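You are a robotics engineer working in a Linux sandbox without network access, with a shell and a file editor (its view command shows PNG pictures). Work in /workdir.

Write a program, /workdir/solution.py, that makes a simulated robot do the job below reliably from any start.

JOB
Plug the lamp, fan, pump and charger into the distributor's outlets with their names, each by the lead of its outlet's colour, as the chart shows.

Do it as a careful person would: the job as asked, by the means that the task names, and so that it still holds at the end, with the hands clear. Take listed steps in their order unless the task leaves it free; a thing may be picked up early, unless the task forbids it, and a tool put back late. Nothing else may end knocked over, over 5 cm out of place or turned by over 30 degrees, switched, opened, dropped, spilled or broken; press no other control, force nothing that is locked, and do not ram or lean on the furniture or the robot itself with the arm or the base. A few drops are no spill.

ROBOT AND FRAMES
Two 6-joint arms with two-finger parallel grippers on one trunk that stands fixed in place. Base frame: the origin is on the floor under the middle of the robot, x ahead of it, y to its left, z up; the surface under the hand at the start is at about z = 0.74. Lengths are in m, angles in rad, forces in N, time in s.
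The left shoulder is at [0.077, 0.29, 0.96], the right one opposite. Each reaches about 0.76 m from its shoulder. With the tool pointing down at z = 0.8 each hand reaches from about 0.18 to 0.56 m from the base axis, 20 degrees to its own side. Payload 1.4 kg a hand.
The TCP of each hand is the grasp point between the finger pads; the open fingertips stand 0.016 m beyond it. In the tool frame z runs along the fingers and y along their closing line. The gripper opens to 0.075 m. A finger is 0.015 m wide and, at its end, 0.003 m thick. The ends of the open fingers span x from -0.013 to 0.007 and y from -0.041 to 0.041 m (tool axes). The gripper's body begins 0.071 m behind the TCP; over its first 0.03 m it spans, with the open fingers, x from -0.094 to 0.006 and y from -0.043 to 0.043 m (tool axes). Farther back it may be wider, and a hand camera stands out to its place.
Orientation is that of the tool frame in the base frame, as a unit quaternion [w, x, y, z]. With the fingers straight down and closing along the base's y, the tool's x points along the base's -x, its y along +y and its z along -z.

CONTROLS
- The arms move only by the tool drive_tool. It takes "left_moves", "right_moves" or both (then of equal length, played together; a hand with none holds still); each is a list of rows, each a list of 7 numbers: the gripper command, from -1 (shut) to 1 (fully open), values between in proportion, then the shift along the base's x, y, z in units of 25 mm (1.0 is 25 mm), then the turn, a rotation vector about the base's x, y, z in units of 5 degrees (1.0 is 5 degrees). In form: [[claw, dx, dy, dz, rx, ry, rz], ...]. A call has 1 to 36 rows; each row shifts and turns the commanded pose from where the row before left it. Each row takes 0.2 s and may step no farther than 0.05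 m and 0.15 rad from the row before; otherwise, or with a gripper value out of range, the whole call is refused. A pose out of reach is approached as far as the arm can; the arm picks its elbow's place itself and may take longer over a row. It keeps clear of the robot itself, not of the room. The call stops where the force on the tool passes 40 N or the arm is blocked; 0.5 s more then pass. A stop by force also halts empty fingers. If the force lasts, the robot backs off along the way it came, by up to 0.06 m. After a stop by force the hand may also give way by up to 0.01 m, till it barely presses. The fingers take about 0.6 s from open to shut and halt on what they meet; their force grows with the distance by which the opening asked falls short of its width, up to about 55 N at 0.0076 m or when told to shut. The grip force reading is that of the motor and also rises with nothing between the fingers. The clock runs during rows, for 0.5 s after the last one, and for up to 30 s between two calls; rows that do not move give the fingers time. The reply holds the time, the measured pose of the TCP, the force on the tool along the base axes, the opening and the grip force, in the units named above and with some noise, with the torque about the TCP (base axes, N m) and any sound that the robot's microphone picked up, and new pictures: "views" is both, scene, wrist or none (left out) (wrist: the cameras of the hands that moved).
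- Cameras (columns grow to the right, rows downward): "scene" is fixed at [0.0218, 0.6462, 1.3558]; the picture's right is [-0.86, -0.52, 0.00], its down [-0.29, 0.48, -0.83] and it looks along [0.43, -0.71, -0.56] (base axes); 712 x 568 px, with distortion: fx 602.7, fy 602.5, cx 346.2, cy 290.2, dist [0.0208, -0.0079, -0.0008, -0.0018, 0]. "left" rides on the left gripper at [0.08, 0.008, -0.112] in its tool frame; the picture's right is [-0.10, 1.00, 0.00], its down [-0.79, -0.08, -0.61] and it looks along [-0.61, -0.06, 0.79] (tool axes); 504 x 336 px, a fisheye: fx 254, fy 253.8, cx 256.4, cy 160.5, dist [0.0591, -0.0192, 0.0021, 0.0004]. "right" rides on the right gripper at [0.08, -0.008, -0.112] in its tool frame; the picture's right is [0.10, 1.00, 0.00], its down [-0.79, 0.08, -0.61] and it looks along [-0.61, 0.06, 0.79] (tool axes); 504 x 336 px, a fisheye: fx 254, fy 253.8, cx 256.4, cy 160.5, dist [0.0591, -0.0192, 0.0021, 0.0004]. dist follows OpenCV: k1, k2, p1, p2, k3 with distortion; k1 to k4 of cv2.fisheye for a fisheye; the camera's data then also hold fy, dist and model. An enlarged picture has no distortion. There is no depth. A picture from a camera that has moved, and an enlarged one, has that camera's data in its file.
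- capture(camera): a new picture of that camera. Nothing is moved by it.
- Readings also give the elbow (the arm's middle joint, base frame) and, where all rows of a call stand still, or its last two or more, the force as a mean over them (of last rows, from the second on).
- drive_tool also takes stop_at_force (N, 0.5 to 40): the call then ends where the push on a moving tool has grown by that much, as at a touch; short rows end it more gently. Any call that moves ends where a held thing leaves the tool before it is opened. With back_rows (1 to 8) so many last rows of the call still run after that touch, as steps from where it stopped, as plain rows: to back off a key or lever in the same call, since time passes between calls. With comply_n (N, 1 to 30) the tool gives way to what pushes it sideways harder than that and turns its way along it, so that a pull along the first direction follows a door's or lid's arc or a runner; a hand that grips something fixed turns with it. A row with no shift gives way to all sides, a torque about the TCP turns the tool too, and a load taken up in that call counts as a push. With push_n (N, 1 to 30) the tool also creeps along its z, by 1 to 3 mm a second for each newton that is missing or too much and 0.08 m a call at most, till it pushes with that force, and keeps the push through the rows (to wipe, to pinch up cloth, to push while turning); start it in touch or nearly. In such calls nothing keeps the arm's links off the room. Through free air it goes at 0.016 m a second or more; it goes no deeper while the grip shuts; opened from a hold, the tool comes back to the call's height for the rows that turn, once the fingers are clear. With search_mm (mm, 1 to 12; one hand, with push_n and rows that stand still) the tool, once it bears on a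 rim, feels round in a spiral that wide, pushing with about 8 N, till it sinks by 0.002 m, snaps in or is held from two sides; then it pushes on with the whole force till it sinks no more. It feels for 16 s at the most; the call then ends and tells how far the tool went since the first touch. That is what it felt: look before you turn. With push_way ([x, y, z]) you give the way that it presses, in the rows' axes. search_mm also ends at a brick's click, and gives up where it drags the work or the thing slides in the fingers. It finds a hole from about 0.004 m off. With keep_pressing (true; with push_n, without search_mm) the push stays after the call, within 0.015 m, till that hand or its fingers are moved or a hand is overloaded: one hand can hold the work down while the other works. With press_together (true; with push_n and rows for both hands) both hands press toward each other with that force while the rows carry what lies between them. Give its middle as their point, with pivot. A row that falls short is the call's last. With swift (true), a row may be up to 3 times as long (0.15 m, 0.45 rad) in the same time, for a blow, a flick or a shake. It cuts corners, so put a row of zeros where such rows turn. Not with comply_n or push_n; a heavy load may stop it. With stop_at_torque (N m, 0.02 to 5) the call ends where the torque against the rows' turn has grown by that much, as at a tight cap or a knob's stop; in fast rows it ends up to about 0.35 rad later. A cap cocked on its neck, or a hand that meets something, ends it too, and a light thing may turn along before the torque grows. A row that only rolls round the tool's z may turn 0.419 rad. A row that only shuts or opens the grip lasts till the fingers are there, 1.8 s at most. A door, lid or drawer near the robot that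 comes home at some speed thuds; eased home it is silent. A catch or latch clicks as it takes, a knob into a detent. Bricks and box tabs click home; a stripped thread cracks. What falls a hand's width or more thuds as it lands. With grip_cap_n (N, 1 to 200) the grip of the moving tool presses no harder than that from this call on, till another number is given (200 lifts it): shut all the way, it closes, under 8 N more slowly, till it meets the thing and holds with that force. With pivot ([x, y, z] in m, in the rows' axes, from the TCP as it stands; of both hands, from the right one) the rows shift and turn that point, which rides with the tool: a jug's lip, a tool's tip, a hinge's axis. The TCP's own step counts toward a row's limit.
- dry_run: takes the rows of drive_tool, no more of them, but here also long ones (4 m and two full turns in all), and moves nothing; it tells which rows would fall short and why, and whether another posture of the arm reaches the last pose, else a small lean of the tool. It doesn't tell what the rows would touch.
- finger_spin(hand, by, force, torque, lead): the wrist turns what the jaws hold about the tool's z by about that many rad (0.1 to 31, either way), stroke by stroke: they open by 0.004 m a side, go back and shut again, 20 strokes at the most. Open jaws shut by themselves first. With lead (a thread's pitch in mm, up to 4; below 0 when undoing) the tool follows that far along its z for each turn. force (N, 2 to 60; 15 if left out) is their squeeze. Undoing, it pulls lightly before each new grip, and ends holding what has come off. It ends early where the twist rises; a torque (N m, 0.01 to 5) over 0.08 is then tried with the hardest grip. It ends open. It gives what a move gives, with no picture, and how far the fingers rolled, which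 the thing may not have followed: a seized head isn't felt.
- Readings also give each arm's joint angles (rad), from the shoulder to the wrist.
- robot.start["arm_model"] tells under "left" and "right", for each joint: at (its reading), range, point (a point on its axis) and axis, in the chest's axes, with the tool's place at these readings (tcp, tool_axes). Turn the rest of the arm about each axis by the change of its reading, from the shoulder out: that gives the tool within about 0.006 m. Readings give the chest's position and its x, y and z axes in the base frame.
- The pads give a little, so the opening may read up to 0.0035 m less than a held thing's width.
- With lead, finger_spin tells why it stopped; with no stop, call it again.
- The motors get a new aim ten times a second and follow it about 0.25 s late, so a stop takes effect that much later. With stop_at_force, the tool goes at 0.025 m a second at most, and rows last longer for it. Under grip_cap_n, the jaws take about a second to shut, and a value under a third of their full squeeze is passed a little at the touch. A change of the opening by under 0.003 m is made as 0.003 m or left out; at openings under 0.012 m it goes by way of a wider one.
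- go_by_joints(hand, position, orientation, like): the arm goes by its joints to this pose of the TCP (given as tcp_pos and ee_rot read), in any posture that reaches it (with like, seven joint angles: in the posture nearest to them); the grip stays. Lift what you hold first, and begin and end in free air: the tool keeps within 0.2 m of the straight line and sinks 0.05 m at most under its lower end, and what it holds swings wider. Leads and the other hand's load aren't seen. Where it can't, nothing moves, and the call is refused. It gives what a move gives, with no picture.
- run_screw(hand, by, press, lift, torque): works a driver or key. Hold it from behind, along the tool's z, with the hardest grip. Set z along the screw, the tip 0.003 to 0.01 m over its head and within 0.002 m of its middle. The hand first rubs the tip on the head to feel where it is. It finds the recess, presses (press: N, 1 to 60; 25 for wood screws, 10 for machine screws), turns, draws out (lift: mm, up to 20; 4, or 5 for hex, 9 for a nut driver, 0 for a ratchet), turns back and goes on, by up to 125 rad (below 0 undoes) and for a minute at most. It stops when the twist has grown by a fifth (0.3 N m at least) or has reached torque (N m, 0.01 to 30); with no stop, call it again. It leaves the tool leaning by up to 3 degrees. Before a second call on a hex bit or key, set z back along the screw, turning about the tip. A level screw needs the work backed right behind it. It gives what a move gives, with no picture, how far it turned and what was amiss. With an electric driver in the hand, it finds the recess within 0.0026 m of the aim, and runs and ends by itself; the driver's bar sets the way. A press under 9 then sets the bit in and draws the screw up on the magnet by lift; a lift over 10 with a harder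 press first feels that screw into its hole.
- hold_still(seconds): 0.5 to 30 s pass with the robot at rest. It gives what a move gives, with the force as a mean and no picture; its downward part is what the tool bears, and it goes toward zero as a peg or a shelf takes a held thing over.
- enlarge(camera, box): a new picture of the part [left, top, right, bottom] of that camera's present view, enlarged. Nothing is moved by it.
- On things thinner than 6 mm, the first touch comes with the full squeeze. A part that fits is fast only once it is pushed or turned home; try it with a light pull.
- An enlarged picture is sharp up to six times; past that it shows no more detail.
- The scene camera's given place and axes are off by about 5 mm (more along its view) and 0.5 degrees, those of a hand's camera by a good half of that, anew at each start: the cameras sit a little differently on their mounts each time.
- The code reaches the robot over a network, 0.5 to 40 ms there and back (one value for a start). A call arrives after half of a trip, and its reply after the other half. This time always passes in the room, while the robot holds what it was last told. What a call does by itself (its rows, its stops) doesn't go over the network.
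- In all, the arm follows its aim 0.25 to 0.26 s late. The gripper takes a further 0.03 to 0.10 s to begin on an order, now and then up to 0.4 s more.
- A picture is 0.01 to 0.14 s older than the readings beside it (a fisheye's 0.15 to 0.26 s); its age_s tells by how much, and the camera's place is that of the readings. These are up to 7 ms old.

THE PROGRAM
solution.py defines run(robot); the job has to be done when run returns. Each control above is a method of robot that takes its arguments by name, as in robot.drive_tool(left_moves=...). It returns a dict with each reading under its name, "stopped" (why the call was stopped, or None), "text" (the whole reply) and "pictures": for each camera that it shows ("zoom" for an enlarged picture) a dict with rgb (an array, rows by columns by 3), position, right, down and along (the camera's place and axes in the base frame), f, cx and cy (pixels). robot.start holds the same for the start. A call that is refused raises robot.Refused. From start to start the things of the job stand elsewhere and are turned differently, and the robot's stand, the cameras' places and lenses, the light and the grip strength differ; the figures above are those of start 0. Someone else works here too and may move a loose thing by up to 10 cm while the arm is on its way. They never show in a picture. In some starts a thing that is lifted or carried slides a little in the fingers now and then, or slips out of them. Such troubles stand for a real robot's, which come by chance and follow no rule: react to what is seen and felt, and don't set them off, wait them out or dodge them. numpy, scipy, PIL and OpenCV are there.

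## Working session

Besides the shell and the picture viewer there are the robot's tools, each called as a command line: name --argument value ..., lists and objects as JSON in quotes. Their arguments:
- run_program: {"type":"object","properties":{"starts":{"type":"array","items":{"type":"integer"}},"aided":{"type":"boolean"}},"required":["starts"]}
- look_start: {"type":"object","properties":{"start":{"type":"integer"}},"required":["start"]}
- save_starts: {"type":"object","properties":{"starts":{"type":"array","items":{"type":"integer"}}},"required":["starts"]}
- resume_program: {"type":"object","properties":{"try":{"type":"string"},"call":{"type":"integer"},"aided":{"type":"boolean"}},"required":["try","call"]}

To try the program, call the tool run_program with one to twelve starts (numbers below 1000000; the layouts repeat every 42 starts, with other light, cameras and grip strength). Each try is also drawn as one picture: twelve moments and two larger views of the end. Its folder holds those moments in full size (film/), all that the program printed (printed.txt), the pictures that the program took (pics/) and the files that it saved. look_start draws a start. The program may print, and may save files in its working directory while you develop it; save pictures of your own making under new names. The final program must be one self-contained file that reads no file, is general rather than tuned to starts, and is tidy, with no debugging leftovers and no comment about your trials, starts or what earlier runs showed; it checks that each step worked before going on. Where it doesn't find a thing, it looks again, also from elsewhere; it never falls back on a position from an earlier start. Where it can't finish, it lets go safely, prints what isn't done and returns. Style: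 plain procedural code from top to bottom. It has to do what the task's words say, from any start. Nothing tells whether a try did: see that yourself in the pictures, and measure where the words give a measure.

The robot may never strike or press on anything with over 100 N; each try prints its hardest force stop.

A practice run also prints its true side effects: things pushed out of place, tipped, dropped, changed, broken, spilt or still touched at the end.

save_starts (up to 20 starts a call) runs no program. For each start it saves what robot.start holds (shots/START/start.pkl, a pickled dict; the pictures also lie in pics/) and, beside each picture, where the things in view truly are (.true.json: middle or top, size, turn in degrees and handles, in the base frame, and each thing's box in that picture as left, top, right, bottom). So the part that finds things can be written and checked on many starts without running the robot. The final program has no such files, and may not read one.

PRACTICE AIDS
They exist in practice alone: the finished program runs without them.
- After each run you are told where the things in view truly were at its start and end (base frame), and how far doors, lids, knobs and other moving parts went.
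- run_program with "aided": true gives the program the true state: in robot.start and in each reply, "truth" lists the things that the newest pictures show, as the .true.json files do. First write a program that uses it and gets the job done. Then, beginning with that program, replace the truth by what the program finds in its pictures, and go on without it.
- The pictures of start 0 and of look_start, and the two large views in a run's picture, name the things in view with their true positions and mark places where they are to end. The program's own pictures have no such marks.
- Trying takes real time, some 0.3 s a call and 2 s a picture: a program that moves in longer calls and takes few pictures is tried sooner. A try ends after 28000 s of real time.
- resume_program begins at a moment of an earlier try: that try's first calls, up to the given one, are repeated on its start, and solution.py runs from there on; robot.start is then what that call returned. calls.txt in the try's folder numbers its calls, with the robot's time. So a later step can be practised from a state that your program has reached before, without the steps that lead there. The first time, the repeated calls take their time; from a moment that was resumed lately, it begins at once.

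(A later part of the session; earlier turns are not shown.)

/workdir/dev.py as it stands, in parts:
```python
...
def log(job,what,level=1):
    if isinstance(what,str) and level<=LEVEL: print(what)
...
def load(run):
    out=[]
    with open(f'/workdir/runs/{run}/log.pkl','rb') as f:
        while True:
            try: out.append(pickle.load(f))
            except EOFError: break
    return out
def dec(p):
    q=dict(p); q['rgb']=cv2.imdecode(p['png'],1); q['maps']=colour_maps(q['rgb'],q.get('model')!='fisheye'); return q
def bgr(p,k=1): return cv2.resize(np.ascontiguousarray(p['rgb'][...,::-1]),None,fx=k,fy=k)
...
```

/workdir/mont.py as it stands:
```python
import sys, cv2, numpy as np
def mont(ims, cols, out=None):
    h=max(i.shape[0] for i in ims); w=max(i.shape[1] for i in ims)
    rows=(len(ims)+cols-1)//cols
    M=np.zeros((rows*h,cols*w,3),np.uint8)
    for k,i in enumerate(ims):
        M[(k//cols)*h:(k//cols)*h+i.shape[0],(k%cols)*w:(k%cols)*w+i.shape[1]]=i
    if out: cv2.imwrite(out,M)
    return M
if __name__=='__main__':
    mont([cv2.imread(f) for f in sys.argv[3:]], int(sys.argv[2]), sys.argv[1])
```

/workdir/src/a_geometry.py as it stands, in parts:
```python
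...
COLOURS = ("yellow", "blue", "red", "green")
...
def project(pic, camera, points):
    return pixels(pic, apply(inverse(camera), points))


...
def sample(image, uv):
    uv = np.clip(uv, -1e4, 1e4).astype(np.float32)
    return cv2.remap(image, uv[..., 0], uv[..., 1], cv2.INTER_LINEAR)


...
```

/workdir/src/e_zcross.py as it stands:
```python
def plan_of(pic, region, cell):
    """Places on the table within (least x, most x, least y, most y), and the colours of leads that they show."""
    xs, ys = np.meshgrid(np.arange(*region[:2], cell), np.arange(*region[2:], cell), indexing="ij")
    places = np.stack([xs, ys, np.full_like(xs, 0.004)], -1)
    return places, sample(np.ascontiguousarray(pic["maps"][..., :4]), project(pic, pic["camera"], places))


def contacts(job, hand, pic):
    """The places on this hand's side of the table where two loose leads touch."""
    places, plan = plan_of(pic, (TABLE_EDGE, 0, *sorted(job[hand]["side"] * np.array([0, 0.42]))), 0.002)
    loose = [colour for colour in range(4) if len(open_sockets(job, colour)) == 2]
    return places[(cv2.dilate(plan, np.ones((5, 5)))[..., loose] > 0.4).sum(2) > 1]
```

run_program --starts '[5,8,13,21,33,39,38,27,41,17,6,12]' --aided true

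```text
start 5: the program ran to its end; ended at 22 s after 9 calls; force stops 0; side effects: none; picture: runs/022_start5/film.png
truly, at the start (base frame, m): yellow lead middle [0.37, -0.202, 0.743]; yellow plug middle [0.41, -0.329, 0.747], turned -152.0 degrees; yellow plug middle [0.45, -0.308, 0.747], turned -152.0 degrees; green lead middle [0.441, 0.107, 0.743]; green plug middle [0.392, 0.227, 0.747], turned 18.0 degrees; green plug middle [0.435, 0.24, 0.747], turned 18.0 degrees; blue lead middle [0.393, -0.042, 0.743]; blue plug middle [0.309, 0.061, 0.747], turned 29.0 degrees; blue plug middle [0.348, 0.083, 0.747], turned 29.0 degrees; red lead middle [0.38, -0.286, 0.743]; red plug middle [0.39, -0.417, 0.747], turned -165.0 degrees; red plug middle [0.433, -0.405, 0.747], turned -165.0 degrees; walnut wedge middle [0.457, 0.355, 0.751], turned 0.0 degrees
truly, at the end (base frame, m): yellow lead middle [0.37, -0.202, 0.743]; yellow plug middle [0.41, -0.329, 0.747], turned -152.0 degrees; yellow plug middle [0.45, -0.308, 0.747], turned -152.0 degrees; green lead middle [0.441, 0.107, 0.743]; green plug middle [0.392, 0.227, 0.747], turned 18.0 degrees; green plug middle [0.435, 0.24, 0.747], turned 18.0 degrees; blue lead middle [0.393, -0.042, 0.743]; blue plug middle [0.309, 0.061, 0.747], turned 29.0 degrees; blue plug middle [0.348, 0.083, 0.747], turned 29.0 degrees; red lead middle [0.38, -0.286, 0.743]; red plug middle [0.39, -0.417, 0.747], turned -165.0 degrees; red plug middle [0.433, -0.405, 0.747], turned -165.0 degrees; walnut wedge middle [0.457, 0.355, 0.751], turned 0.0 degrees; walnut wedge middle [0.547, 0.355, 0.751], turned 0.0 degrees; step ladder middle [0.337, -0.814, 0.957], turned -90.0 degrees; white shelf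 strip middle [0.5, 0.43, 0.776], turned 0.0 degrees

start 8: the program ran to its end; ended at 23 s after 9 calls; force stops 0; side effects: none; picture: runs/022_start8/film.png
truly, at the start (base frame, m): yellow lead middle [0.372, -0.173, 0.744]; yellow plug middle [0.409, -0.301, 0.747], turned -159.0 degrees; yellow plug middle [0.448, -0.281, 0.747], turned -154.0 degrees; green lead middle [0.458, 0.258, 0.743]; green plug middle [0.462, 0.357, 0.747], turned 25.0 degrees; green plug middle [0.503, 0.376, 0.747], turned 25.0 degrees; blue lead middle [0.275, 0.162, 0.742]; blue plug middle [0.314, 0.289, 0.747], turned -27.0 degrees; blue plug middle [0.354, 0.268, 0.747], turned -27.0 degrees; red lead middle [0.325, -0.129, 0.743]; red plug middle [0.303, -0.261, 0.747], turned 179.0 degrees; red plug middle [0.339, -0.259, 0.747], turned 179.0 degrees; walnut wedge middle [0.457, 0.455, 0.751], turned 0.0 degrees
truly, at the end (base frame, m): yellow lead middle [0.372, -0.173, 0.744]; yellow plug middle [0.409, -0.301, 0.747], turned -159.0 degrees; yellow plug middle [0.448, -0.281, 0.747], turned -154.0 degrees; green lead middle [0.458, 0.258, 0.743]; green plug middle [0.462, 0.357, 0.747], turned 25.0 degrees; green plug middle [0.503, 0.376, 0.747], turned 25.0 degrees; blue lead middle [0.275, 0.162, 0.742]; blue plug middle [0.314, 0.289, 0.747], turned -27.0 degrees; blue plug middle [0.354, 0.268, 0.747], turned -27.0 degrees; red lead middle [0.325, -0.129, 0.743]; red plug middle [0.303, -0.261, 0.747], turned 179.0 degrees; red plug middle [0.339, -0.259, 0.747], turned 179.0 degrees; step ladder middle [0.337, -0.714, 0.957], turned -90.0 degrees; walnut wedge middle [0.457, 0.455, 0.751], turned 0.0 degrees; walnut wedge middle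 [0.547, 0.455, 0.751], turned 0.0 degrees; white shelf strip middle [0.5, 0.53, 0.776], turned 0.0 degrees

start 13: the program ran to its end; ended at 23 s after 10 calls; force stops 0; side effects: none; picture: runs/022_start13/film.png
truly, at the start (base frame, m): yellow lead middle [0.371, -0.217, 0.744]; yellow plug middle [0.402, -0.346, 0.747], turned -156.0 degrees; yellow plug middle [0.445, -0.328, 0.747], turned -161.0 degrees; green lead middle [0.386, 0.05, 0.743]; green plug middle [0.382, 0.183, 0.747], turned -8.0 degrees; green plug middle [0.427, 0.176, 0.747], turned -8.0 degrees; blue lead middle [0.301, -0.03, 0.743]; blue plug middle [0.275, 0.101, 0.747], turned 1.0 degrees; blue plug middle [0.32, 0.102, 0.747], turned 1.0 degrees; red lead middle [0.354, -0.208, 0.745]; red plug middle [0.297, -0.329, 0.747], turned 162.0 degrees; red plug middle [0.344, -0.34, 0.747], turned 162.0 degrees; walnut wedge middle [0.457, 0.355, 0.751], turned 0.0 degrees
truly, at the end (base frame, m): yellow lead middle [0.371, -0.217, 0.744]; yellow plug middle [0.402, -0.346, 0.747], turned -156.0 degrees; yellow plug middle [0.445, -0.328, 0.747], turned -161.0 degrees; green lead middle [0.386, 0.05, 0.743]; green plug middle [0.382, 0.183, 0.747], turned -8.0 degrees; green plug middle [0.427, 0.176, 0.747], turned -8.0 degrees; blue lead middle [0.301, -0.03, 0.743]; blue plug middle [0.275, 0.101, 0.747], turned 1.0 degrees; blue plug middle [0.32, 0.102, 0.747], turned 1.0 degrees; red lead middle [0.354, -0.208, 0.745]; red plug middle [0.297, -0.329, 0.747], turned 162.0 degrees; red plug middle [0.344, -0.34, 0.747], turned 162.0 degrees; walnut wedge middle [0.457, 0.355, 0.751], turned 0.0 degrees; walnut wedge middle [0.547, 0.355,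 0.751], turned 0.0 degrees; step ladder middle [0.337, -0.814, 0.957], turned -90.0 degrees; white shelf strip middle [0.5, 0.43, 0.776], turned 0.0 degrees

start 21: the program ran to its end; ended at 23 s after 9 calls; force stops 0; side effects: none; picture: runs/022_start21/film.png
truly, at the start (base frame, m): yellow lead middle [0.41, -0.06, 0.743]; yellow plug middle [0.456, -0.185, 0.747], turned -150.0 degrees; yellow plug middle [0.495, -0.162, 0.747], turned -150.0 degrees; green lead middle [0.659, 0.366, 0.771]; green plug middle [0.55, 0.377, 0.747], turned 10.0 degrees; green plug middle [0.594, 0.385, 0.747], turned 10.0 degrees; blue lead middle [0.342, 0.119, 0.743]; blue plug middle [0.353, 0.252, 0.747], turned -14.0 degrees; blue plug middle [0.396, 0.24, 0.747], turned -14.0 degrees; red lead middle [0.45, -0.129, 0.747]; red plug middle [0.359, -0.223, 0.747], turned 147.0 degrees; red plug middle [0.397, -0.248, 0.747], turned 147.0 degrees
truly, at the end (base frame, m): yellow lead middle [0.41, -0.06, 0.743]; yellow plug middle [0.456, -0.185, 0.747], turned -150.0 degrees; yellow plug middle [0.495, -0.162, 0.747], turned -150.0 degrees; green lead middle [0.659, 0.366, 0.771]; green plug middle [0.55, 0.377, 0.747], turned 10.0 degrees; green plug middle [0.594, 0.385, 0.747], turned 10.0 degrees; blue lead middle [0.342, 0.119, 0.743]; blue plug middle [0.353, 0.252, 0.747], turned -14.0 degrees; blue plug middle [0.396, 0.24, 0.747], turned -14.0 degrees; red lead middle [0.45, -0.129, 0.747]; red plug middle [0.359, -0.223, 0.747], turned 147.0 degrees; red plug middle [0.397, -0.248, 0.747], turned 147.0 degrees; step ladder middle [0.387, -0.714, 0.957], turned -90.0 degrees; walnut wedge middle [0.507, 0.455, 0.751],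 turned 0.0 degrees; walnut wedge middle [0.597, 0.455, 0.751], turned 0.0 degrees; white shelf strip middle [0.55, 0.53, 0.776], turned 0.0 degrees

start 33: the program ran to its end; ended at 23 s after 9 calls; force stops 0; side effects: none; picture: runs/022_start33/film.png
truly, at the start (base frame, m): yellow lead middle [0.355, -0.106, 0.744]; yellow plug middle [0.408, -0.23, 0.747], turned -150.0 degrees; yellow plug middle [0.444, -0.204, 0.747], turned -150.0 degrees; green lead middle [0.424, 0.074, 0.743]; green plug middle [0.412, 0.206, 0.747], turned -5.0 degrees; green plug middle [0.457, 0.203, 0.747], turned -5.0 degrees; blue lead middle [0.327, 0.108, 0.743]; blue plug middle [0.283, 0.233, 0.747], turned 9.0 degrees; blue plug middle [0.328, 0.24, 0.747], turned 9.0 degrees; red lead middle [0.324, -0.12, 0.745]; red plug middle [0.31, -0.26, 0.747], turned 179.0 degrees; red plug middle [0.332, -0.241, 0.747], turned 170.0 degrees; walnut wedge middle [0.457, 0.455, 0.751], turned 0.0 degrees
truly, at the end (base frame, m): yellow lead middle [0.355, -0.106, 0.744]; yellow plug middle [0.408, -0.23, 0.747], turned -150.0 degrees; yellow plug middle [0.444, -0.204, 0.747], turned -150.0 degrees; green lead middle [0.424, 0.074, 0.743]; green plug middle [0.412, 0.206, 0.747], turned -5.0 degrees; green plug middle [0.457, 0.203, 0.747], turned -5.0 degrees; blue lead middle [0.327, 0.108, 0.743]; blue plug middle [0.283, 0.233, 0.747], turned 9.0 degrees; blue plug middle [0.328, 0.24, 0.747], turned 9.0 degrees; red lead middle [0.324, -0.12, 0.745]; red plug middle [0.31, -0.26, 0.747], turned 179.0 degrees; red plug middle [0.332, -0.241, 0.747], turned 170.0 degrees; step ladder middle [0.337, -0.714, 0.957], turned -90.0 degrees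; walnut wedge middle [0.457, 0.455, 0.751], turned 0.0 degrees; walnut wedge middle [0.547, 0.455, 0.751], turned 0.0 degrees; white shelf strip middle [0.5, 0.53, 0.776], turned 0.0 degrees

start 39: the program ran to its end; ended at 24 s after 10 calls; force stops 0; side effects: none; picture: runs/022_start39/film.png
truly, at the start (base frame, m): yellow lead middle [0.363, -0.217, 0.748]; yellow plug middle [0.392, -0.347, 0.747], turned -156.0 degrees; yellow plug middle [0.433, -0.328, 0.747], turned -156.0 degrees; green lead middle [0.443, 0.077, 0.743]; green plug middle [0.397, 0.193, 0.747], turned 21.0 degrees; green plug middle [0.439, 0.209, 0.747], turned 21.0 degrees; blue lead middle [0.265, 0.053, 0.742]; blue plug middle [0.304, 0.18, 0.747], turned -27.0 degrees; blue plug middle [0.344, 0.159, 0.747], turned -27.0 degrees; red lead middle [0.381, -0.09, 0.743]; red plug middle [0.312, -0.204, 0.747], turned 158.0 degrees; red plug middle [0.354, -0.221, 0.747], turned 158.0 degrees; oak guard rail middle [0.345, 0.57, 0.744], turned -90.0 degrees; walnut wedge middle [0.457, 0.405, 0.751], turned 0.0 degrees; white shelf strip middle [0.5, 0.48, 0.776], turned 0.0 degrees; white shelf strip middle [0.5, 0.535, 0.776], turned 0.0 degrees
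truly, at the end (base frame, m): yellow lead middle [0.363, -0.217, 0.748]; yellow plug middle [0.392, -0.347, 0.747], turned -156.0 degrees; yellow plug middle [0.433, -0.328, 0.747], turned -156.0 degrees; green lead middle [0.443, 0.077, 0.743]; green plug middle [0.397, 0.193, 0.747], turned 21.0 degrees; green plug middle [0.439, 0.209, 0.747], turned 21.0 degrees; blue lead middle [0.265, 0.053, 0.742]; blue plug middle [0.304, 0.18, 0.747], turned -27.0 degrees; blue plug middle [0.344, 0.159, 0.747], turned -27.0 degrees; red lead middle [0.381, -0.09, 0.743]; red plug middle [0.312, -0.204, 0.747], turned 158.0 degrees; red plug middle [0.354, -0.221, 0.747], turned 158.0 degrees; walnut wedge middle [0.457, 0.405, 0.751], turned 0.0 degrees; step ladder middle [0.337, -0.764, 0.957], turned -90.0 degrees; walnut wedge middle [0.547, 0.405, 0.751], turned 0.0 degrees; white shelf strip middle [0.5, 0.48, 0.776], turned 0.0 degrees

start 38: the program ran to its end; ended at 23 s after 10 calls; force stops 0; side effects: none; picture: runs/022_start38/film.png
truly, at the start (base frame, m): yellow lead middle [0.443, -0.085, 0.744]; yellow plug middle [0.399, -0.207, 0.747], turned 162.0 degrees; yellow plug middle [0.442, -0.221, 0.747], turned 162.0 degrees; green lead middle [0.394, 0.072, 0.743]; green plug middle [0.389, 0.204, 0.747], turned -8.0 degrees; green plug middle [0.434, 0.198, 0.747], turned -8.0 degrees; blue lead middle [0.338, 0.167, 0.743]; blue plug middle [0.362, 0.296, 0.747], turned -17.0 degrees; blue plug middle [0.405, 0.283, 0.747], turned -17.0 degrees; red lead middle [0.416, -0.168, 0.743]; red plug middle [0.32, -0.261, 0.747], turned 144.0 degrees; red plug middle [0.357, -0.288, 0.747], turned 142.0 degrees; walnut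 wedge middle [0.457, 0.455, 0.751], turned 0.0 degrees
truly, at the end (base frame, m): yellow lead middle [0.443, -0.085, 0.744]; yellow plug middle [0.399, -0.207, 0.747], turned 162.0 degrees; yellow plug middle [0.442, -0.221, 0.747], turned 162.0 degrees; green lead middle [0.394, 0.072, 0.743]; green plug middle [0.389, 0.204, 0.747], turned -8.0 degrees; green plug middle [0.434, 0.198, 0.747], turned -8.0 degrees; blue lead middle [0.338, 0.167, 0.743]; blue plug middle [0.362, 0.296, 0.747], turned -17.0 degrees; blue plug middle [0.405, 0.283, 0.747], turned -17.0 degrees; red lead middle [0.416, -0.168, 0.743]; red plug middle [0.32, -0.261, 0.747], turned 144.0 degrees; red plug middle [0.357, -0.288, 0.747], turned 142.0 degrees; step ladder middle [0.337, -0.714, 0.957], turned -90.0 degrees; walnut wedge middle [0.457, 0.455, 0.751], turned 0.0 degrees; walnut wedge middle [0.547, 0.455, 0.751], turned 0.0 degrees; white shelf strip middle [0.5, 0.53, 0.776], turned 0.0 degrees

start 27: the program ran to its end; ended at 23 s after 9 calls; force stops 0; side effects: none; picture: runs/022_start27/film.png
truly, at the start (base frame, m): yellow lead middle [0.481, -0.091, 0.744]; yellow plug middle [0.45, -0.22, 0.747], turned -177.0 degrees; yellow plug middle [0.499, -0.224, 0.747], turned 176.0 degrees; green lead middle [0.391, 0.029, 0.743]; green plug middle [0.428, 0.156, 0.747], turned -26.0 degrees; green plug middle [0.468, 0.137, 0.747], turned -26.0 degrees; blue lead middle [0.366, 0.216, 0.743]; blue plug middle [0.362, 0.349, 0.747], turned -8.0 degrees; blue plug middle [0.406, 0.343, 0.747], turned -8.0 degrees; red lead middle [0.445, -0.201, 0.743]; red plug middle [0.372, -0.308, 0.747], turned 162.0 degrees; red plug middle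 [0.412, -0.332, 0.747], turned 153.0 degrees
truly, at the end (base frame, m): yellow lead middle [0.481, -0.091, 0.744]; yellow plug middle [0.45, -0.22, 0.747], turned -177.0 degrees; yellow plug middle [0.499, -0.224, 0.747], turned 176.0 degrees; green lead middle [0.391, 0.029, 0.743]; green plug middle [0.428, 0.156, 0.747], turned -26.0 degrees; green plug middle [0.468, 0.137, 0.747], turned -26.0 degrees; blue lead middle [0.366, 0.216, 0.743]; blue plug middle [0.362, 0.349, 0.747], turned -8.0 degrees; blue plug middle [0.406, 0.343, 0.747], turned -8.0 degrees; red lead middle [0.445, -0.201, 0.743]; red plug middle [0.372, -0.308, 0.747], turned 162.0 degrees; red plug middle [0.412, -0.332, 0.747], turned 153.0 degrees; step ladder middle [0.387, -0.714, 0.957], turned -90.0 degrees; walnut wedge middle [0.507, 0.455, 0.751], turned 0.0 degrees; walnut wedge middle [0.597, 0.455, 0.751], turned 0.0 degrees; white shelf strip middle [0.55, 0.53, 0.776], turned 0.0 degrees

start 41: the program ran to its end; ended at 24 s after 9 calls; force stops 0; side effects: none; picture: runs/022_start41/film.png
truly, at the start (base frame, m): yellow lead middle [0.426, -0.077, 0.743]; yellow plug middle [0.411, -0.209, 0.747], turned -177.0 degrees; yellow plug middle [0.456, -0.207, 0.747], turned -177.0 degrees; green lead middle [0.353, 0.167, 0.744]; green plug middle [0.383, 0.296, 0.747], turned -28.0 degrees; green plug middle [0.426, 0.278, 0.747], turned -20.0 degrees; blue lead middle [0.373, 0.263, 0.743]; blue plug middle [0.378, 0.395, 0.747], turned -16.0 degrees; blue plug middle [0.424, 0.387, 0.747], turned -10.0 degrees; red lead middle [0.257, -0.002, 0.741]; red plug middle [0.294, -0.129, 0.747], turned -154.0 degrees; red plug middle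 [0.334, -0.11, 0.747], turned -154.0 degrees
truly, at the end (base frame, m): yellow lead middle [0.426, -0.077, 0.743]; yellow plug middle [0.411, -0.209, 0.747], turned -177.0 degrees; yellow plug middle [0.456, -0.207, 0.747], turned -177.0 degrees; green lead middle [0.353, 0.167, 0.744]; green plug middle [0.383, 0.296, 0.747], turned -28.0 degrees; green plug middle [0.426, 0.278, 0.747], turned -20.0 degrees; blue lead middle [0.373, 0.263, 0.743]; blue plug middle [0.378, 0.395, 0.747], turned -16.0 degrees; blue plug middle [0.424, 0.387, 0.747], turned -10.0 degrees; red lead middle [0.257, -0.002, 0.741]; red plug middle [0.294, -0.129, 0.747], turned -154.0 degrees; red plug middle [0.334, -0.11, 0.747], turned -154.0 degrees; step ladder middle [0.337, -0.714, 0.957], turned -90.0 degrees; walnut wedge middle [0.457, 0.455, 0.751], turned 0.0 degrees; walnut wedge middle [0.547, 0.455, 0.751], turned 0.0 degrees; white shelf strip middle [0.5, 0.53, 0.776], turned 0.0 degrees

start 17: the program ran to its end; ended at 23 s after 11 calls; force stops 0; side effects: none; picture: runs/022_start17/film.png
truly, at the start (base frame, m): yellow lead middle [0.446, -0.16, 0.743]; yellow plug middle [0.428, -0.267, 0.747], turned 147.0 degrees; yellow plug middle [0.466, -0.292, 0.747], turned 147.0 degrees; green lead middle [0.413, 0.032, 0.743]; green plug middle [0.384, 0.162, 0.747], turned 3.0 degrees; green plug middle [0.429, 0.164, 0.747], turned 3.0 degrees; blue lead middle [0.3, -0.01, 0.746]; blue plug middle [0.295, 0.123, 0.747], turned -14.0 degrees; blue plug middle [0.344, 0.116, 0.747], turned -5.0 degrees; red lead middle [0.298, -0.056, 0.743]; red plug middle [0.282, -0.193, 0.747], turned -175.0 degrees; red plug middle [0.33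, -0.179, 0.747], turned 175.0 degrees; walnut wedge middle [0.457, 0.405, 0.751], turned 0.0 degrees
truly, at the end (base frame, m): yellow lead middle [0.446, -0.16, 0.743]; yellow plug middle [0.428, -0.267, 0.747], turned 147.0 degrees; yellow plug middle [0.466, -0.292, 0.747], turned 147.0 degrees; green lead middle [0.413, 0.032, 0.743]; green plug middle [0.384, 0.162, 0.747], turned 3.0 degrees; green plug middle [0.429, 0.164, 0.747], turned 3.0 degrees; blue lead middle [0.3, -0.01, 0.746]; blue plug middle [0.295, 0.123, 0.747], turned -14.0 degrees; blue plug middle [0.344, 0.116, 0.747], turned -5.0 degrees; red lead middle [0.298, -0.056, 0.743]; red plug middle [0.282, -0.193, 0.747], turned -175.0 degrees; red plug middle [0.33, -0.179, 0.747], turned 175.0 degrees; walnut wedge middle [0.457, 0.405, 0.751], turned 0.0 degrees; step ladder middle [0.337, -0.764, 0.957], turned -90.0 degrees; walnut wedge middle [0.547, 0.405, 0.751], turned 0.0 degrees; white shelf strip middle [0.5, 0.48, 0.776], turned 0.0 degrees

start 6: the program ran to its end; ended at 23 s after 9 calls; force stops 0; side effects: none; picture: runs/022_start6/film.png
truly, at the start (base frame, m): yellow lead middle [0.422, -0.077, 0.744]; yellow plug middle [0.412, -0.193, 0.747], turned -162.0 degrees; yellow plug middle [0.455, -0.219, 0.747], turned -173.0 degrees; green lead middle [0.419, 0.033, 0.744]; green plug middle [0.393, 0.159, 0.747], turned -7.0 degrees; green plug middle [0.44, 0.167, 0.747], turned 8.0 degrees; blue lead middle [0.319, 0.139, 0.743]; blue plug middle [0.292, 0.269, 0.747], turned 2.0 degrees; blue plug middle [0.337, 0.271, 0.747], turned 2.0 degrees; red lead middle [0.315, -0.167, 0.743]; red plug middle [0.283, -0.296, 0.747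], turned 176.0 degrees; red plug middle [0.327, -0.299, 0.747], turned 176.0 degrees
truly, at the end (base frame, m): yellow lead middle [0.422, -0.077, 0.744]; yellow plug middle [0.412, -0.193, 0.747], turned -162.0 degrees; yellow plug middle [0.455, -0.219, 0.747], turned -173.0 degrees; green lead middle [0.419, 0.033, 0.744]; green plug middle [0.393, 0.159, 0.747], turned -7.0 degrees; green plug middle [0.44, 0.167, 0.747], turned 8.0 degrees; blue lead middle [0.319, 0.139, 0.743]; blue plug middle [0.292, 0.269, 0.747], turned 2.0 degrees; blue plug middle [0.337, 0.271, 0.747], turned 2.0 degrees; red lead middle [0.315, -0.167, 0.743]; red plug middle [0.283, -0.296, 0.747], turned 176.0 degrees; red plug middle [0.327, -0.299, 0.747], turned 176.0 degrees; walnut wedge middle [0.457, 0.405, 0.751], turned 0.0 degrees; step ladder middle [0.337, -0.764, 0.957], turned -90.0 degrees; walnut wedge middle [0.547, 0.405, 0.751], turned 0.0 degrees; white shelf strip middle [0.5, 0.48, 0.776], turned 0.0 degrees

start 12: the program ran to its end; ended at 23 s after 10 calls; force stops 0; side effects: none; picture: runs/022_start12/film.png
truly, at the start (base frame, m): yellow lead middle [0.486, -0.064, 0.745]; yellow plug middle [0.434, -0.184, 0.747], turned 164.0 degrees; yellow plug middle [0.477, -0.198, 0.747], turned 164.0 degrees; green lead middle [0.467, 0.1, 0.744]; green plug middle [0.45, 0.232, 0.747], turned 1.0 degrees; green plug middle [0.494, 0.229, 0.747], turned -5.0 degrees; blue lead middle [0.425, 0.035, 0.744]; blue plug middle [0.352, 0.143, 0.747], turned 23.0 degrees; blue plug middle [0.377, 0.158, 0.747], turned 29.0 degrees; red lead middle [0.42, -0.203, 0.743]; red plug middle [0.436, -0.298, 0.747], turned 156.0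 degrees; red plug middle [0.478, -0.316, 0.747], turned 156.0 degrees
truly, at the end (base frame, m): yellow lead middle [0.486, -0.064, 0.745]; yellow plug middle [0.434, -0.184, 0.747], turned 164.0 degrees; yellow plug middle [0.477, -0.198, 0.747], turned 164.0 degrees; green lead middle [0.467, 0.1, 0.744]; green plug middle [0.45, 0.232, 0.747], turned 1.0 degrees; green plug middle [0.494, 0.229, 0.747], turned -5.0 degrees; blue lead middle [0.425, 0.035, 0.744]; blue plug middle [0.352, 0.143, 0.747], turned 23.0 degrees; blue plug middle [0.377, 0.158, 0.747], turned 29.0 degrees; red lead middle [0.42, -0.203, 0.743]; red plug middle [0.436, -0.298, 0.747], turned 156.0 degrees; red plug middle [0.478, -0.316, 0.747], turned 156.0 degrees; step ladder middle [0.387, -0.714, 0.957], turned -90.0 degrees; walnut wedge middle [0.507, 0.455, 0.751], turned 0.0 degrees; walnut wedge middle [0.597, 0.455, 0.751], turned 0.0 degrees; white shelf strip middle [0.55, 0.53, 0.776], turned 0.0 degrees
```

```bash
cd /workdir && cat >> src/e_zcross.py <<'E'
def lies_across(top, under):
    """Whether, in two plans of millimetre cells, a cord runs straight up to the top colour and goes on behind it."""
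    at = np.argwhere((top > 0.8) & (cv2.dilate(under, np.ones((15, 15))) > 0.8))[:, None, ::-1]
    if not len(at):
        return False
    either = cv2.morphologyEx(np.maximum(top, under), cv2.MORPH_CLOSE, np.ones((3, 3)))
    score = []
    for angle in np.arange(72) * np.pi / 36:
        ray = at + np.outer(np.arange(1, 27), [np.cos(angle), np.sin(angle)])
        unbroken = np.minimum.accumulate(sample(either, ray), 1)[:, :17] > 0.3
        score.append((np.lib.stride_tricks.sliding_window_view(sample(under, ray), 10, 1).min(2) * unbroken).max(1))
    score = np.minimum(score[:36], score[36:]).max(0)
    log(job, (at[:, 0], score))
    return score.max() > 0.6


E
cat > t32.py <<'E'
import sys,dev
from dev import *
ims=[]; GOT=[]
dev.job=None
dev.log=lambda job,w,l=1: GOT.append(w)
for run in sorted(glob.glob('runs/022_*')):
    for e in load(run[5:]):
        if 'places' not in e['pics'][0]: continue
        p=dec(e['pics'][0]); im=bgr(p); P=p['places']; t0=time.time()
        places,plan=plan_of(p,np.repeat(P.mean(0)[:2],2)+[-0.09,0.09,-0.09,0.09],0.001); txt=''
        for top,under in itertools.permutations(range(4),2):
            GOT.clear()
            if lies_across(np.ascontiguousarray(plan[...,top]),np.ascontiguousarray(plan[...,under])): txt+=f' {COLOURS[top][0]}/{COLOURS[under][0]}'
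            for at,score in GOT:
                score=score.copy()
                while score.max()>0.3:
                    i=score.argmax(); c=project(p,p['camera'],places[at[i,1],at[i,0]]).astype(int)
                    cv2.circle(im,tuple(c),14,((0,255,255),(255,160,0),(80,80,255),(0,255,0))[top],1); cv2.putText(im,f'{score[i]:.1f}',(c[0]-10,c[1]+28),0,0.4,(255,255,255))
                    score[np.linalg.norm(at-at[i],axis=1)<14]=0
        im=cv2.resize(im,(336,336))
        cv2.putText(im,run[14:]+txt+f' {time.time()-t0:.1f}s',(3,14),0,0.5,(255,255,255),1); ims.append(im)
mont(ims,5,'v/a.png')
E
python3 t32.py
```

```text
(no output)
```

View /workdir/v/a.png

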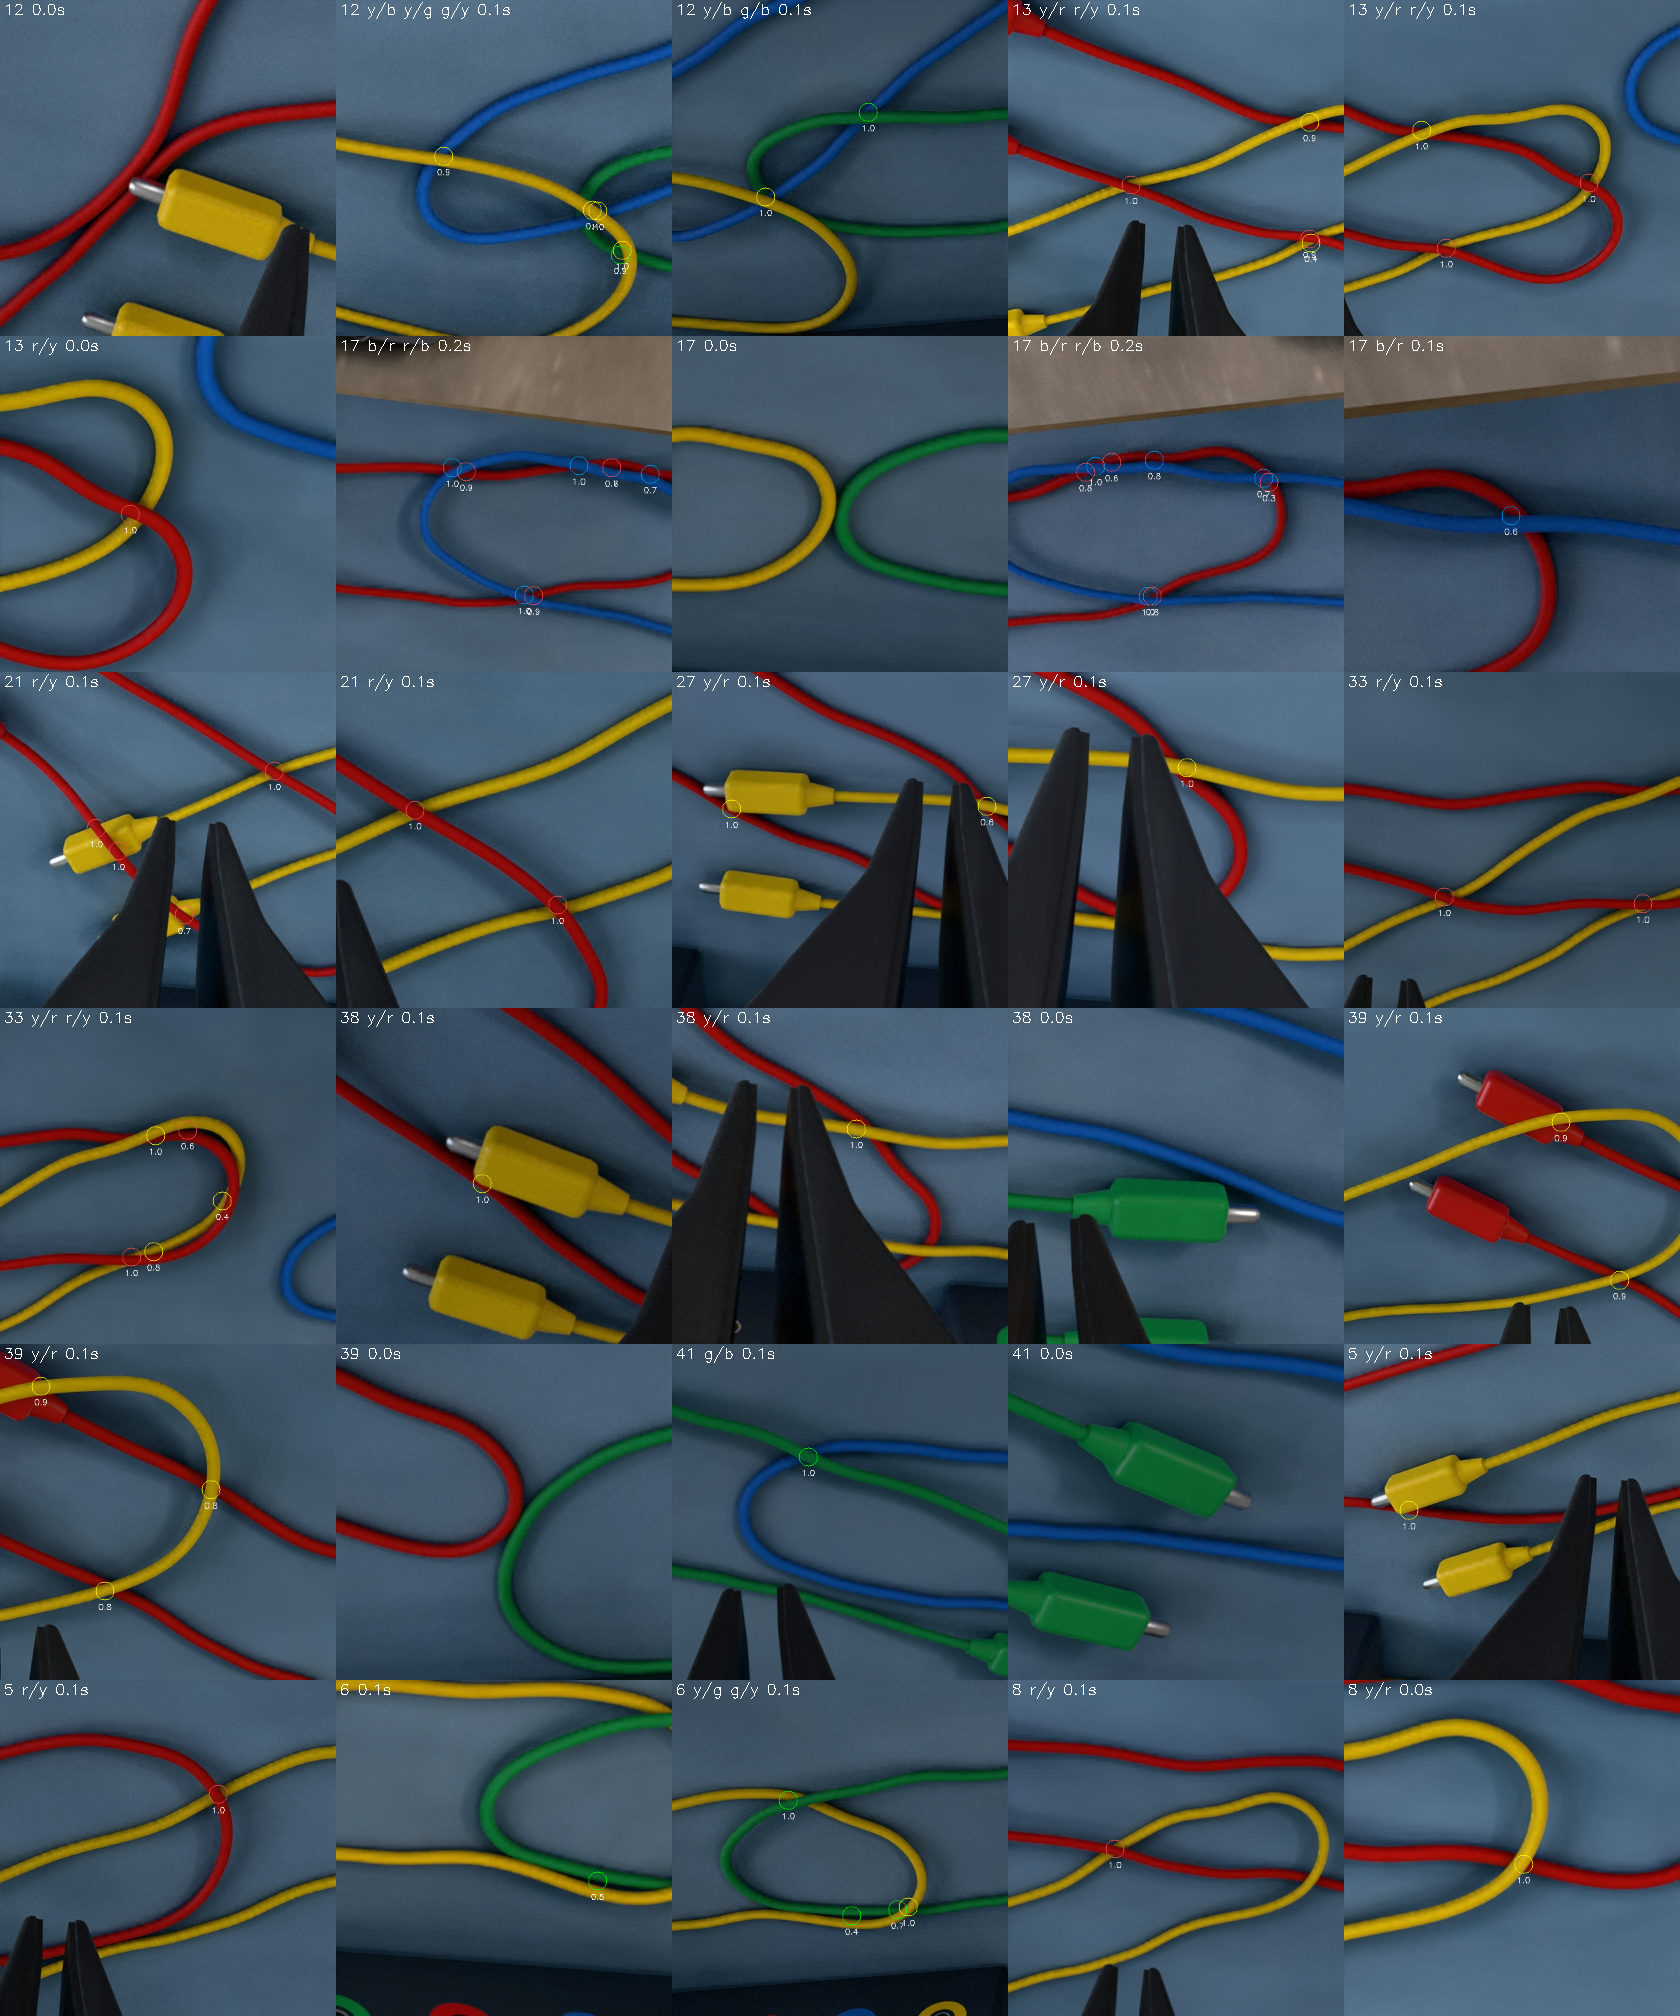

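```bash
cd /workdir && ls && wc -l src/*.py && cat build.sh && cat src/a_geometry.py
```

```text
build.sh
cal1.pkl
cal1.py
cal2.pkl
cal2.py
cal3.py
dev.py
exp_park.py
geo.py
held.pkl
layouts.pkl
loc.py
m.sh
mont.py
old
pics
runs
s.sh
shots
show.py
solution.py
src
src_v1
src_v2
src_v3
start0
stats.py
t1.py
t10.py
t11.py
t12.py
t13.py
t14.py
t15.py
t16.py
t17.py
t18.py
t19.py
t2.py
t20.py
t21.py
t22.py
t23.py
t24.py
t25.py
t26.py
t27.py
t28.py
t29.py
t3.py
t30.py
t31.py
t32.py
t4.py
t5.py
t6.py
t7.py
t8.py
t9.py
top.py
v
   150 src/a_geometry.py
   308 src/b_arms.py
   179 src/c_locate.py
   363 src/core.py
   113 src/d_station.py
   259 src/e_plugs.py
    30 src/e_zcross.py
    47 src/exp1.py
    36 src/exp2.py
    37 src/exp3.py
   219 src/f_plan.py
   247 src/g_handle.py
    63 src/h_main.py
    83 src/plug.py
    40 src/z_debug.py
  2174 total
#!/bin/bash
cd /workdir
if [ "$1" = final ]; then cat src/[a-h]_*.py | grep -v '^ *log(' > solution.py; else cat src/[a-h]_*.py src/z_debug.py > solution.py; fi
python3 -m pyflakes solution.py 2>/dev/null; python3 -c "import ast;ast.parse(open('solution.py').read())"; wc -l solution.py
"""Plugs each device into the distributor's outlet of the same name, by the lead of that outlet's colour.

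Poses are 4 x 4 matrices in the bench frame unless said otherwise: its origin is on the table under the
middle of the distributor's face, x runs into the sockets, y to the left and z up. A plug's own x runs
from the middle of its body to its pin.
"""
import itertools

import cv2
import numpy as np
from scipy.optimize import linear_sum_assignment
from scipy.spatial.transform import Rotation

HANDS = ("left", "right")
COLOURS = ("yellow", "blue", "red", "green")
WHITE, METAL = 4, 5
TABLE_Z, TABLE_EDGE = 0.74, -0.235
SOCKET_Z, TOP_Z = 0.036, 0.0522
OUTLET_YS, DEVICE_YS = (0.06, 0.02, -0.02, -0.06), (0.29, 0.17, -0.17, -0.29)
OUTLET_LABEL, DEVICE_LABEL = (0.0142, 0.0372, 0.0143), (0.0184, 0.0503, 0.0187)  # x, width, depth
PIN_TIP, BODY_FRONT, HALF_WIDTH = 0.026, 0.016, 0.007
JOINTS = [0, 1, 3, 4, 5, 6]
STIFFNESS = np.array([88, 88, 88, 11, 11, 11])  # of the joints, N m per rad
FINGERTIP = np.array([0.002, 0, 0.016])
GRIP_DEPTH = 0.006  # of the fingertips, below a plug's axis
USUAL = {"twist": 0.0, "lean": 0.45, "roll": 0.0, "along": -0.008}  # a style of grasp, against the plug's axes
HOVER = 0.07
STAND_OFF = -0.08  # where a held plug is looked at, clear of the ring of its own colour
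MOST_SETBACKS = 24
REST = np.zeros(6)


# ---------------------------------------------------------------- poses and cameras

def frame(rot, pos):
    pose = np.eye(4)
    pose[:3, :3], pose[:3, 3] = rot, pos
    return pose


def inverse(pose):
    return frame(pose[:3, :3].T, -pose[:3, :3].T @ pose[:3, 3])


def apply(pose, points):
    return np.asarray(points) @ pose[:3, :3].T + pose[:3, 3]


def turn(vector):
    return cv2.Rodrigues(np.asarray(vector, float))[0]


def turn_vector(rot):
    return Rotation.from_matrix(rot).as_rotvec()


def nudged(pose, change, about=None):
    """The pose turned by change[:3] about a point (its own origin if none) and shifted by change[3:]."""
    about = pose[:3, 3] if about is None else about
    rot = turn(change[:3])
    return frame(rot, about - rot @ about + change[3:]) @ pose


def shifted(pose, x=0.0, y=0.0, z=0.0):
    return frame(pose[:3, :3], pose[:3, 3] + [x, y, z])


def level_pose(pos, heading):
    return frame(turn([0, 0, heading]), pos)


def heading_of(pose):
    return np.arctan2(pose[1, 0], pose[0, 0])


def distance(a, b):
    return np.linalg.norm(a[:3, 3] - b[:3, 3])


def wrapped(angle):
    return (angle + np.pi) % (2 * np.pi) - np.pi


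def difference(goal, pose):
    return np.r_[turn_vector(goal[:3, :3] @ pose[:3, :3].T), goal[:3, 3] - pose[:3, 3]]


def tool_pose(pos, heading, lean):
    """Fingers down and leaning ahead by lean; the side away from the camera faces heading."""
    return frame(turn([0, 0, heading]) @ turn([0, np.pi - lean, 0]), pos)


def camera_pose(pic):
    axes = np.array([pic["right"], pic["down"], pic["along"]]).T
    return frame(Rotation.from_matrix(axes).as_matrix(), pic["position"])


def pixels(pic, points):
    """Where points given in the camera's own axes lie in its picture."""
    dist = pic.get("dist")
    if pic.get("model") == "fisheye":
        radius = np.hypot(points[..., 0], points[..., 1]) + 1e-9
        angle = np.arctan2(radius, points[..., 2])
        scale = angle * np.polyval(np.r_[dist[::-1], 1], angle ** 2) / radius
        x, y = points[..., 0] * scale, points[..., 1] * scale
    else:
        depth = np.maximum(points[..., 2], 1e-4)
        x, y = points[..., 0] / depth, points[..., 1] / depth
        if dist is not None:
            r2 = np.minimum(x * x + y * y, 1.5)
            scale = 1 + dist[0] * r2 + dist[1] * r2 ** 2 + dist[4] * r2 ** 3
            x, y = (x * scale + 2 * dist[2] * x * y + dist[3] * (r2 + 2 * x * x),
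                    y * scale + dist[2] * (r2 + 2 * y * y) + 2 * dist[3] * x * y)
    return np.stack([pic["f"] * x + pic["cx"], pic.get("fy", pic["f"]) * y + pic["cy"]], -1)


def project(pic, camera, points):
    return pixels(pic, apply(inverse(camera), points))


def sight_line(pic, pose):
    return (pose - pic["camera"])[:3, 3] / distance(pose, pic["camera"])


def sample(image, uv):
    uv = np.clip(uv, -1e4, 1e4).astype(np.float32)
    return cv2.remap(image, uv[..., 0], uv[..., 1], cv2.INTER_LINEAR)


def ramp(value, zero, one):
    return np.clip((value - zero) / (one - zero), 0, 1)


def colour_maps(rgb, close=False):
    """How much each pixel looks yellow, blue, red, green and white, from 0 to 1.

    A sheen makes yellow as pale as plywood, so pale yellow counts only in a close view.
    """
    image = cv2.GaussianBlur(rgb.astype(np.float32), (0, 0), 0.7) + 8
    red, green, blue = image.transpose(2, 0, 1)
    r, b = np.log(red / green), np.log(blue / green)
    pale, full = (-0.2, -0.45) if close else (-0.5, -0.8)
    return np.stack([
        ramp(b, pale, full) * ramp(r, -0.2, -0.05) * ramp(r, 0.36, 0.26) * ramp(green - blue, 25, 50),
        ramp((blue - green) * b ** 2, 5, 9),
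        ramp(r + np.minimum(b, 0), 0.12, 0.35) * ramp(b, -0.55, -0.35) * ramp(red - green, 18, 40),
        ramp(b, 0, -0.15) * ramp(r, -0.2, -0.4) * ramp(green - red, 18, 35),
        ramp(image.min(2), 50, 110) * ramp(np.hypot(r, b), 0.3, 0.18)], -1)
```

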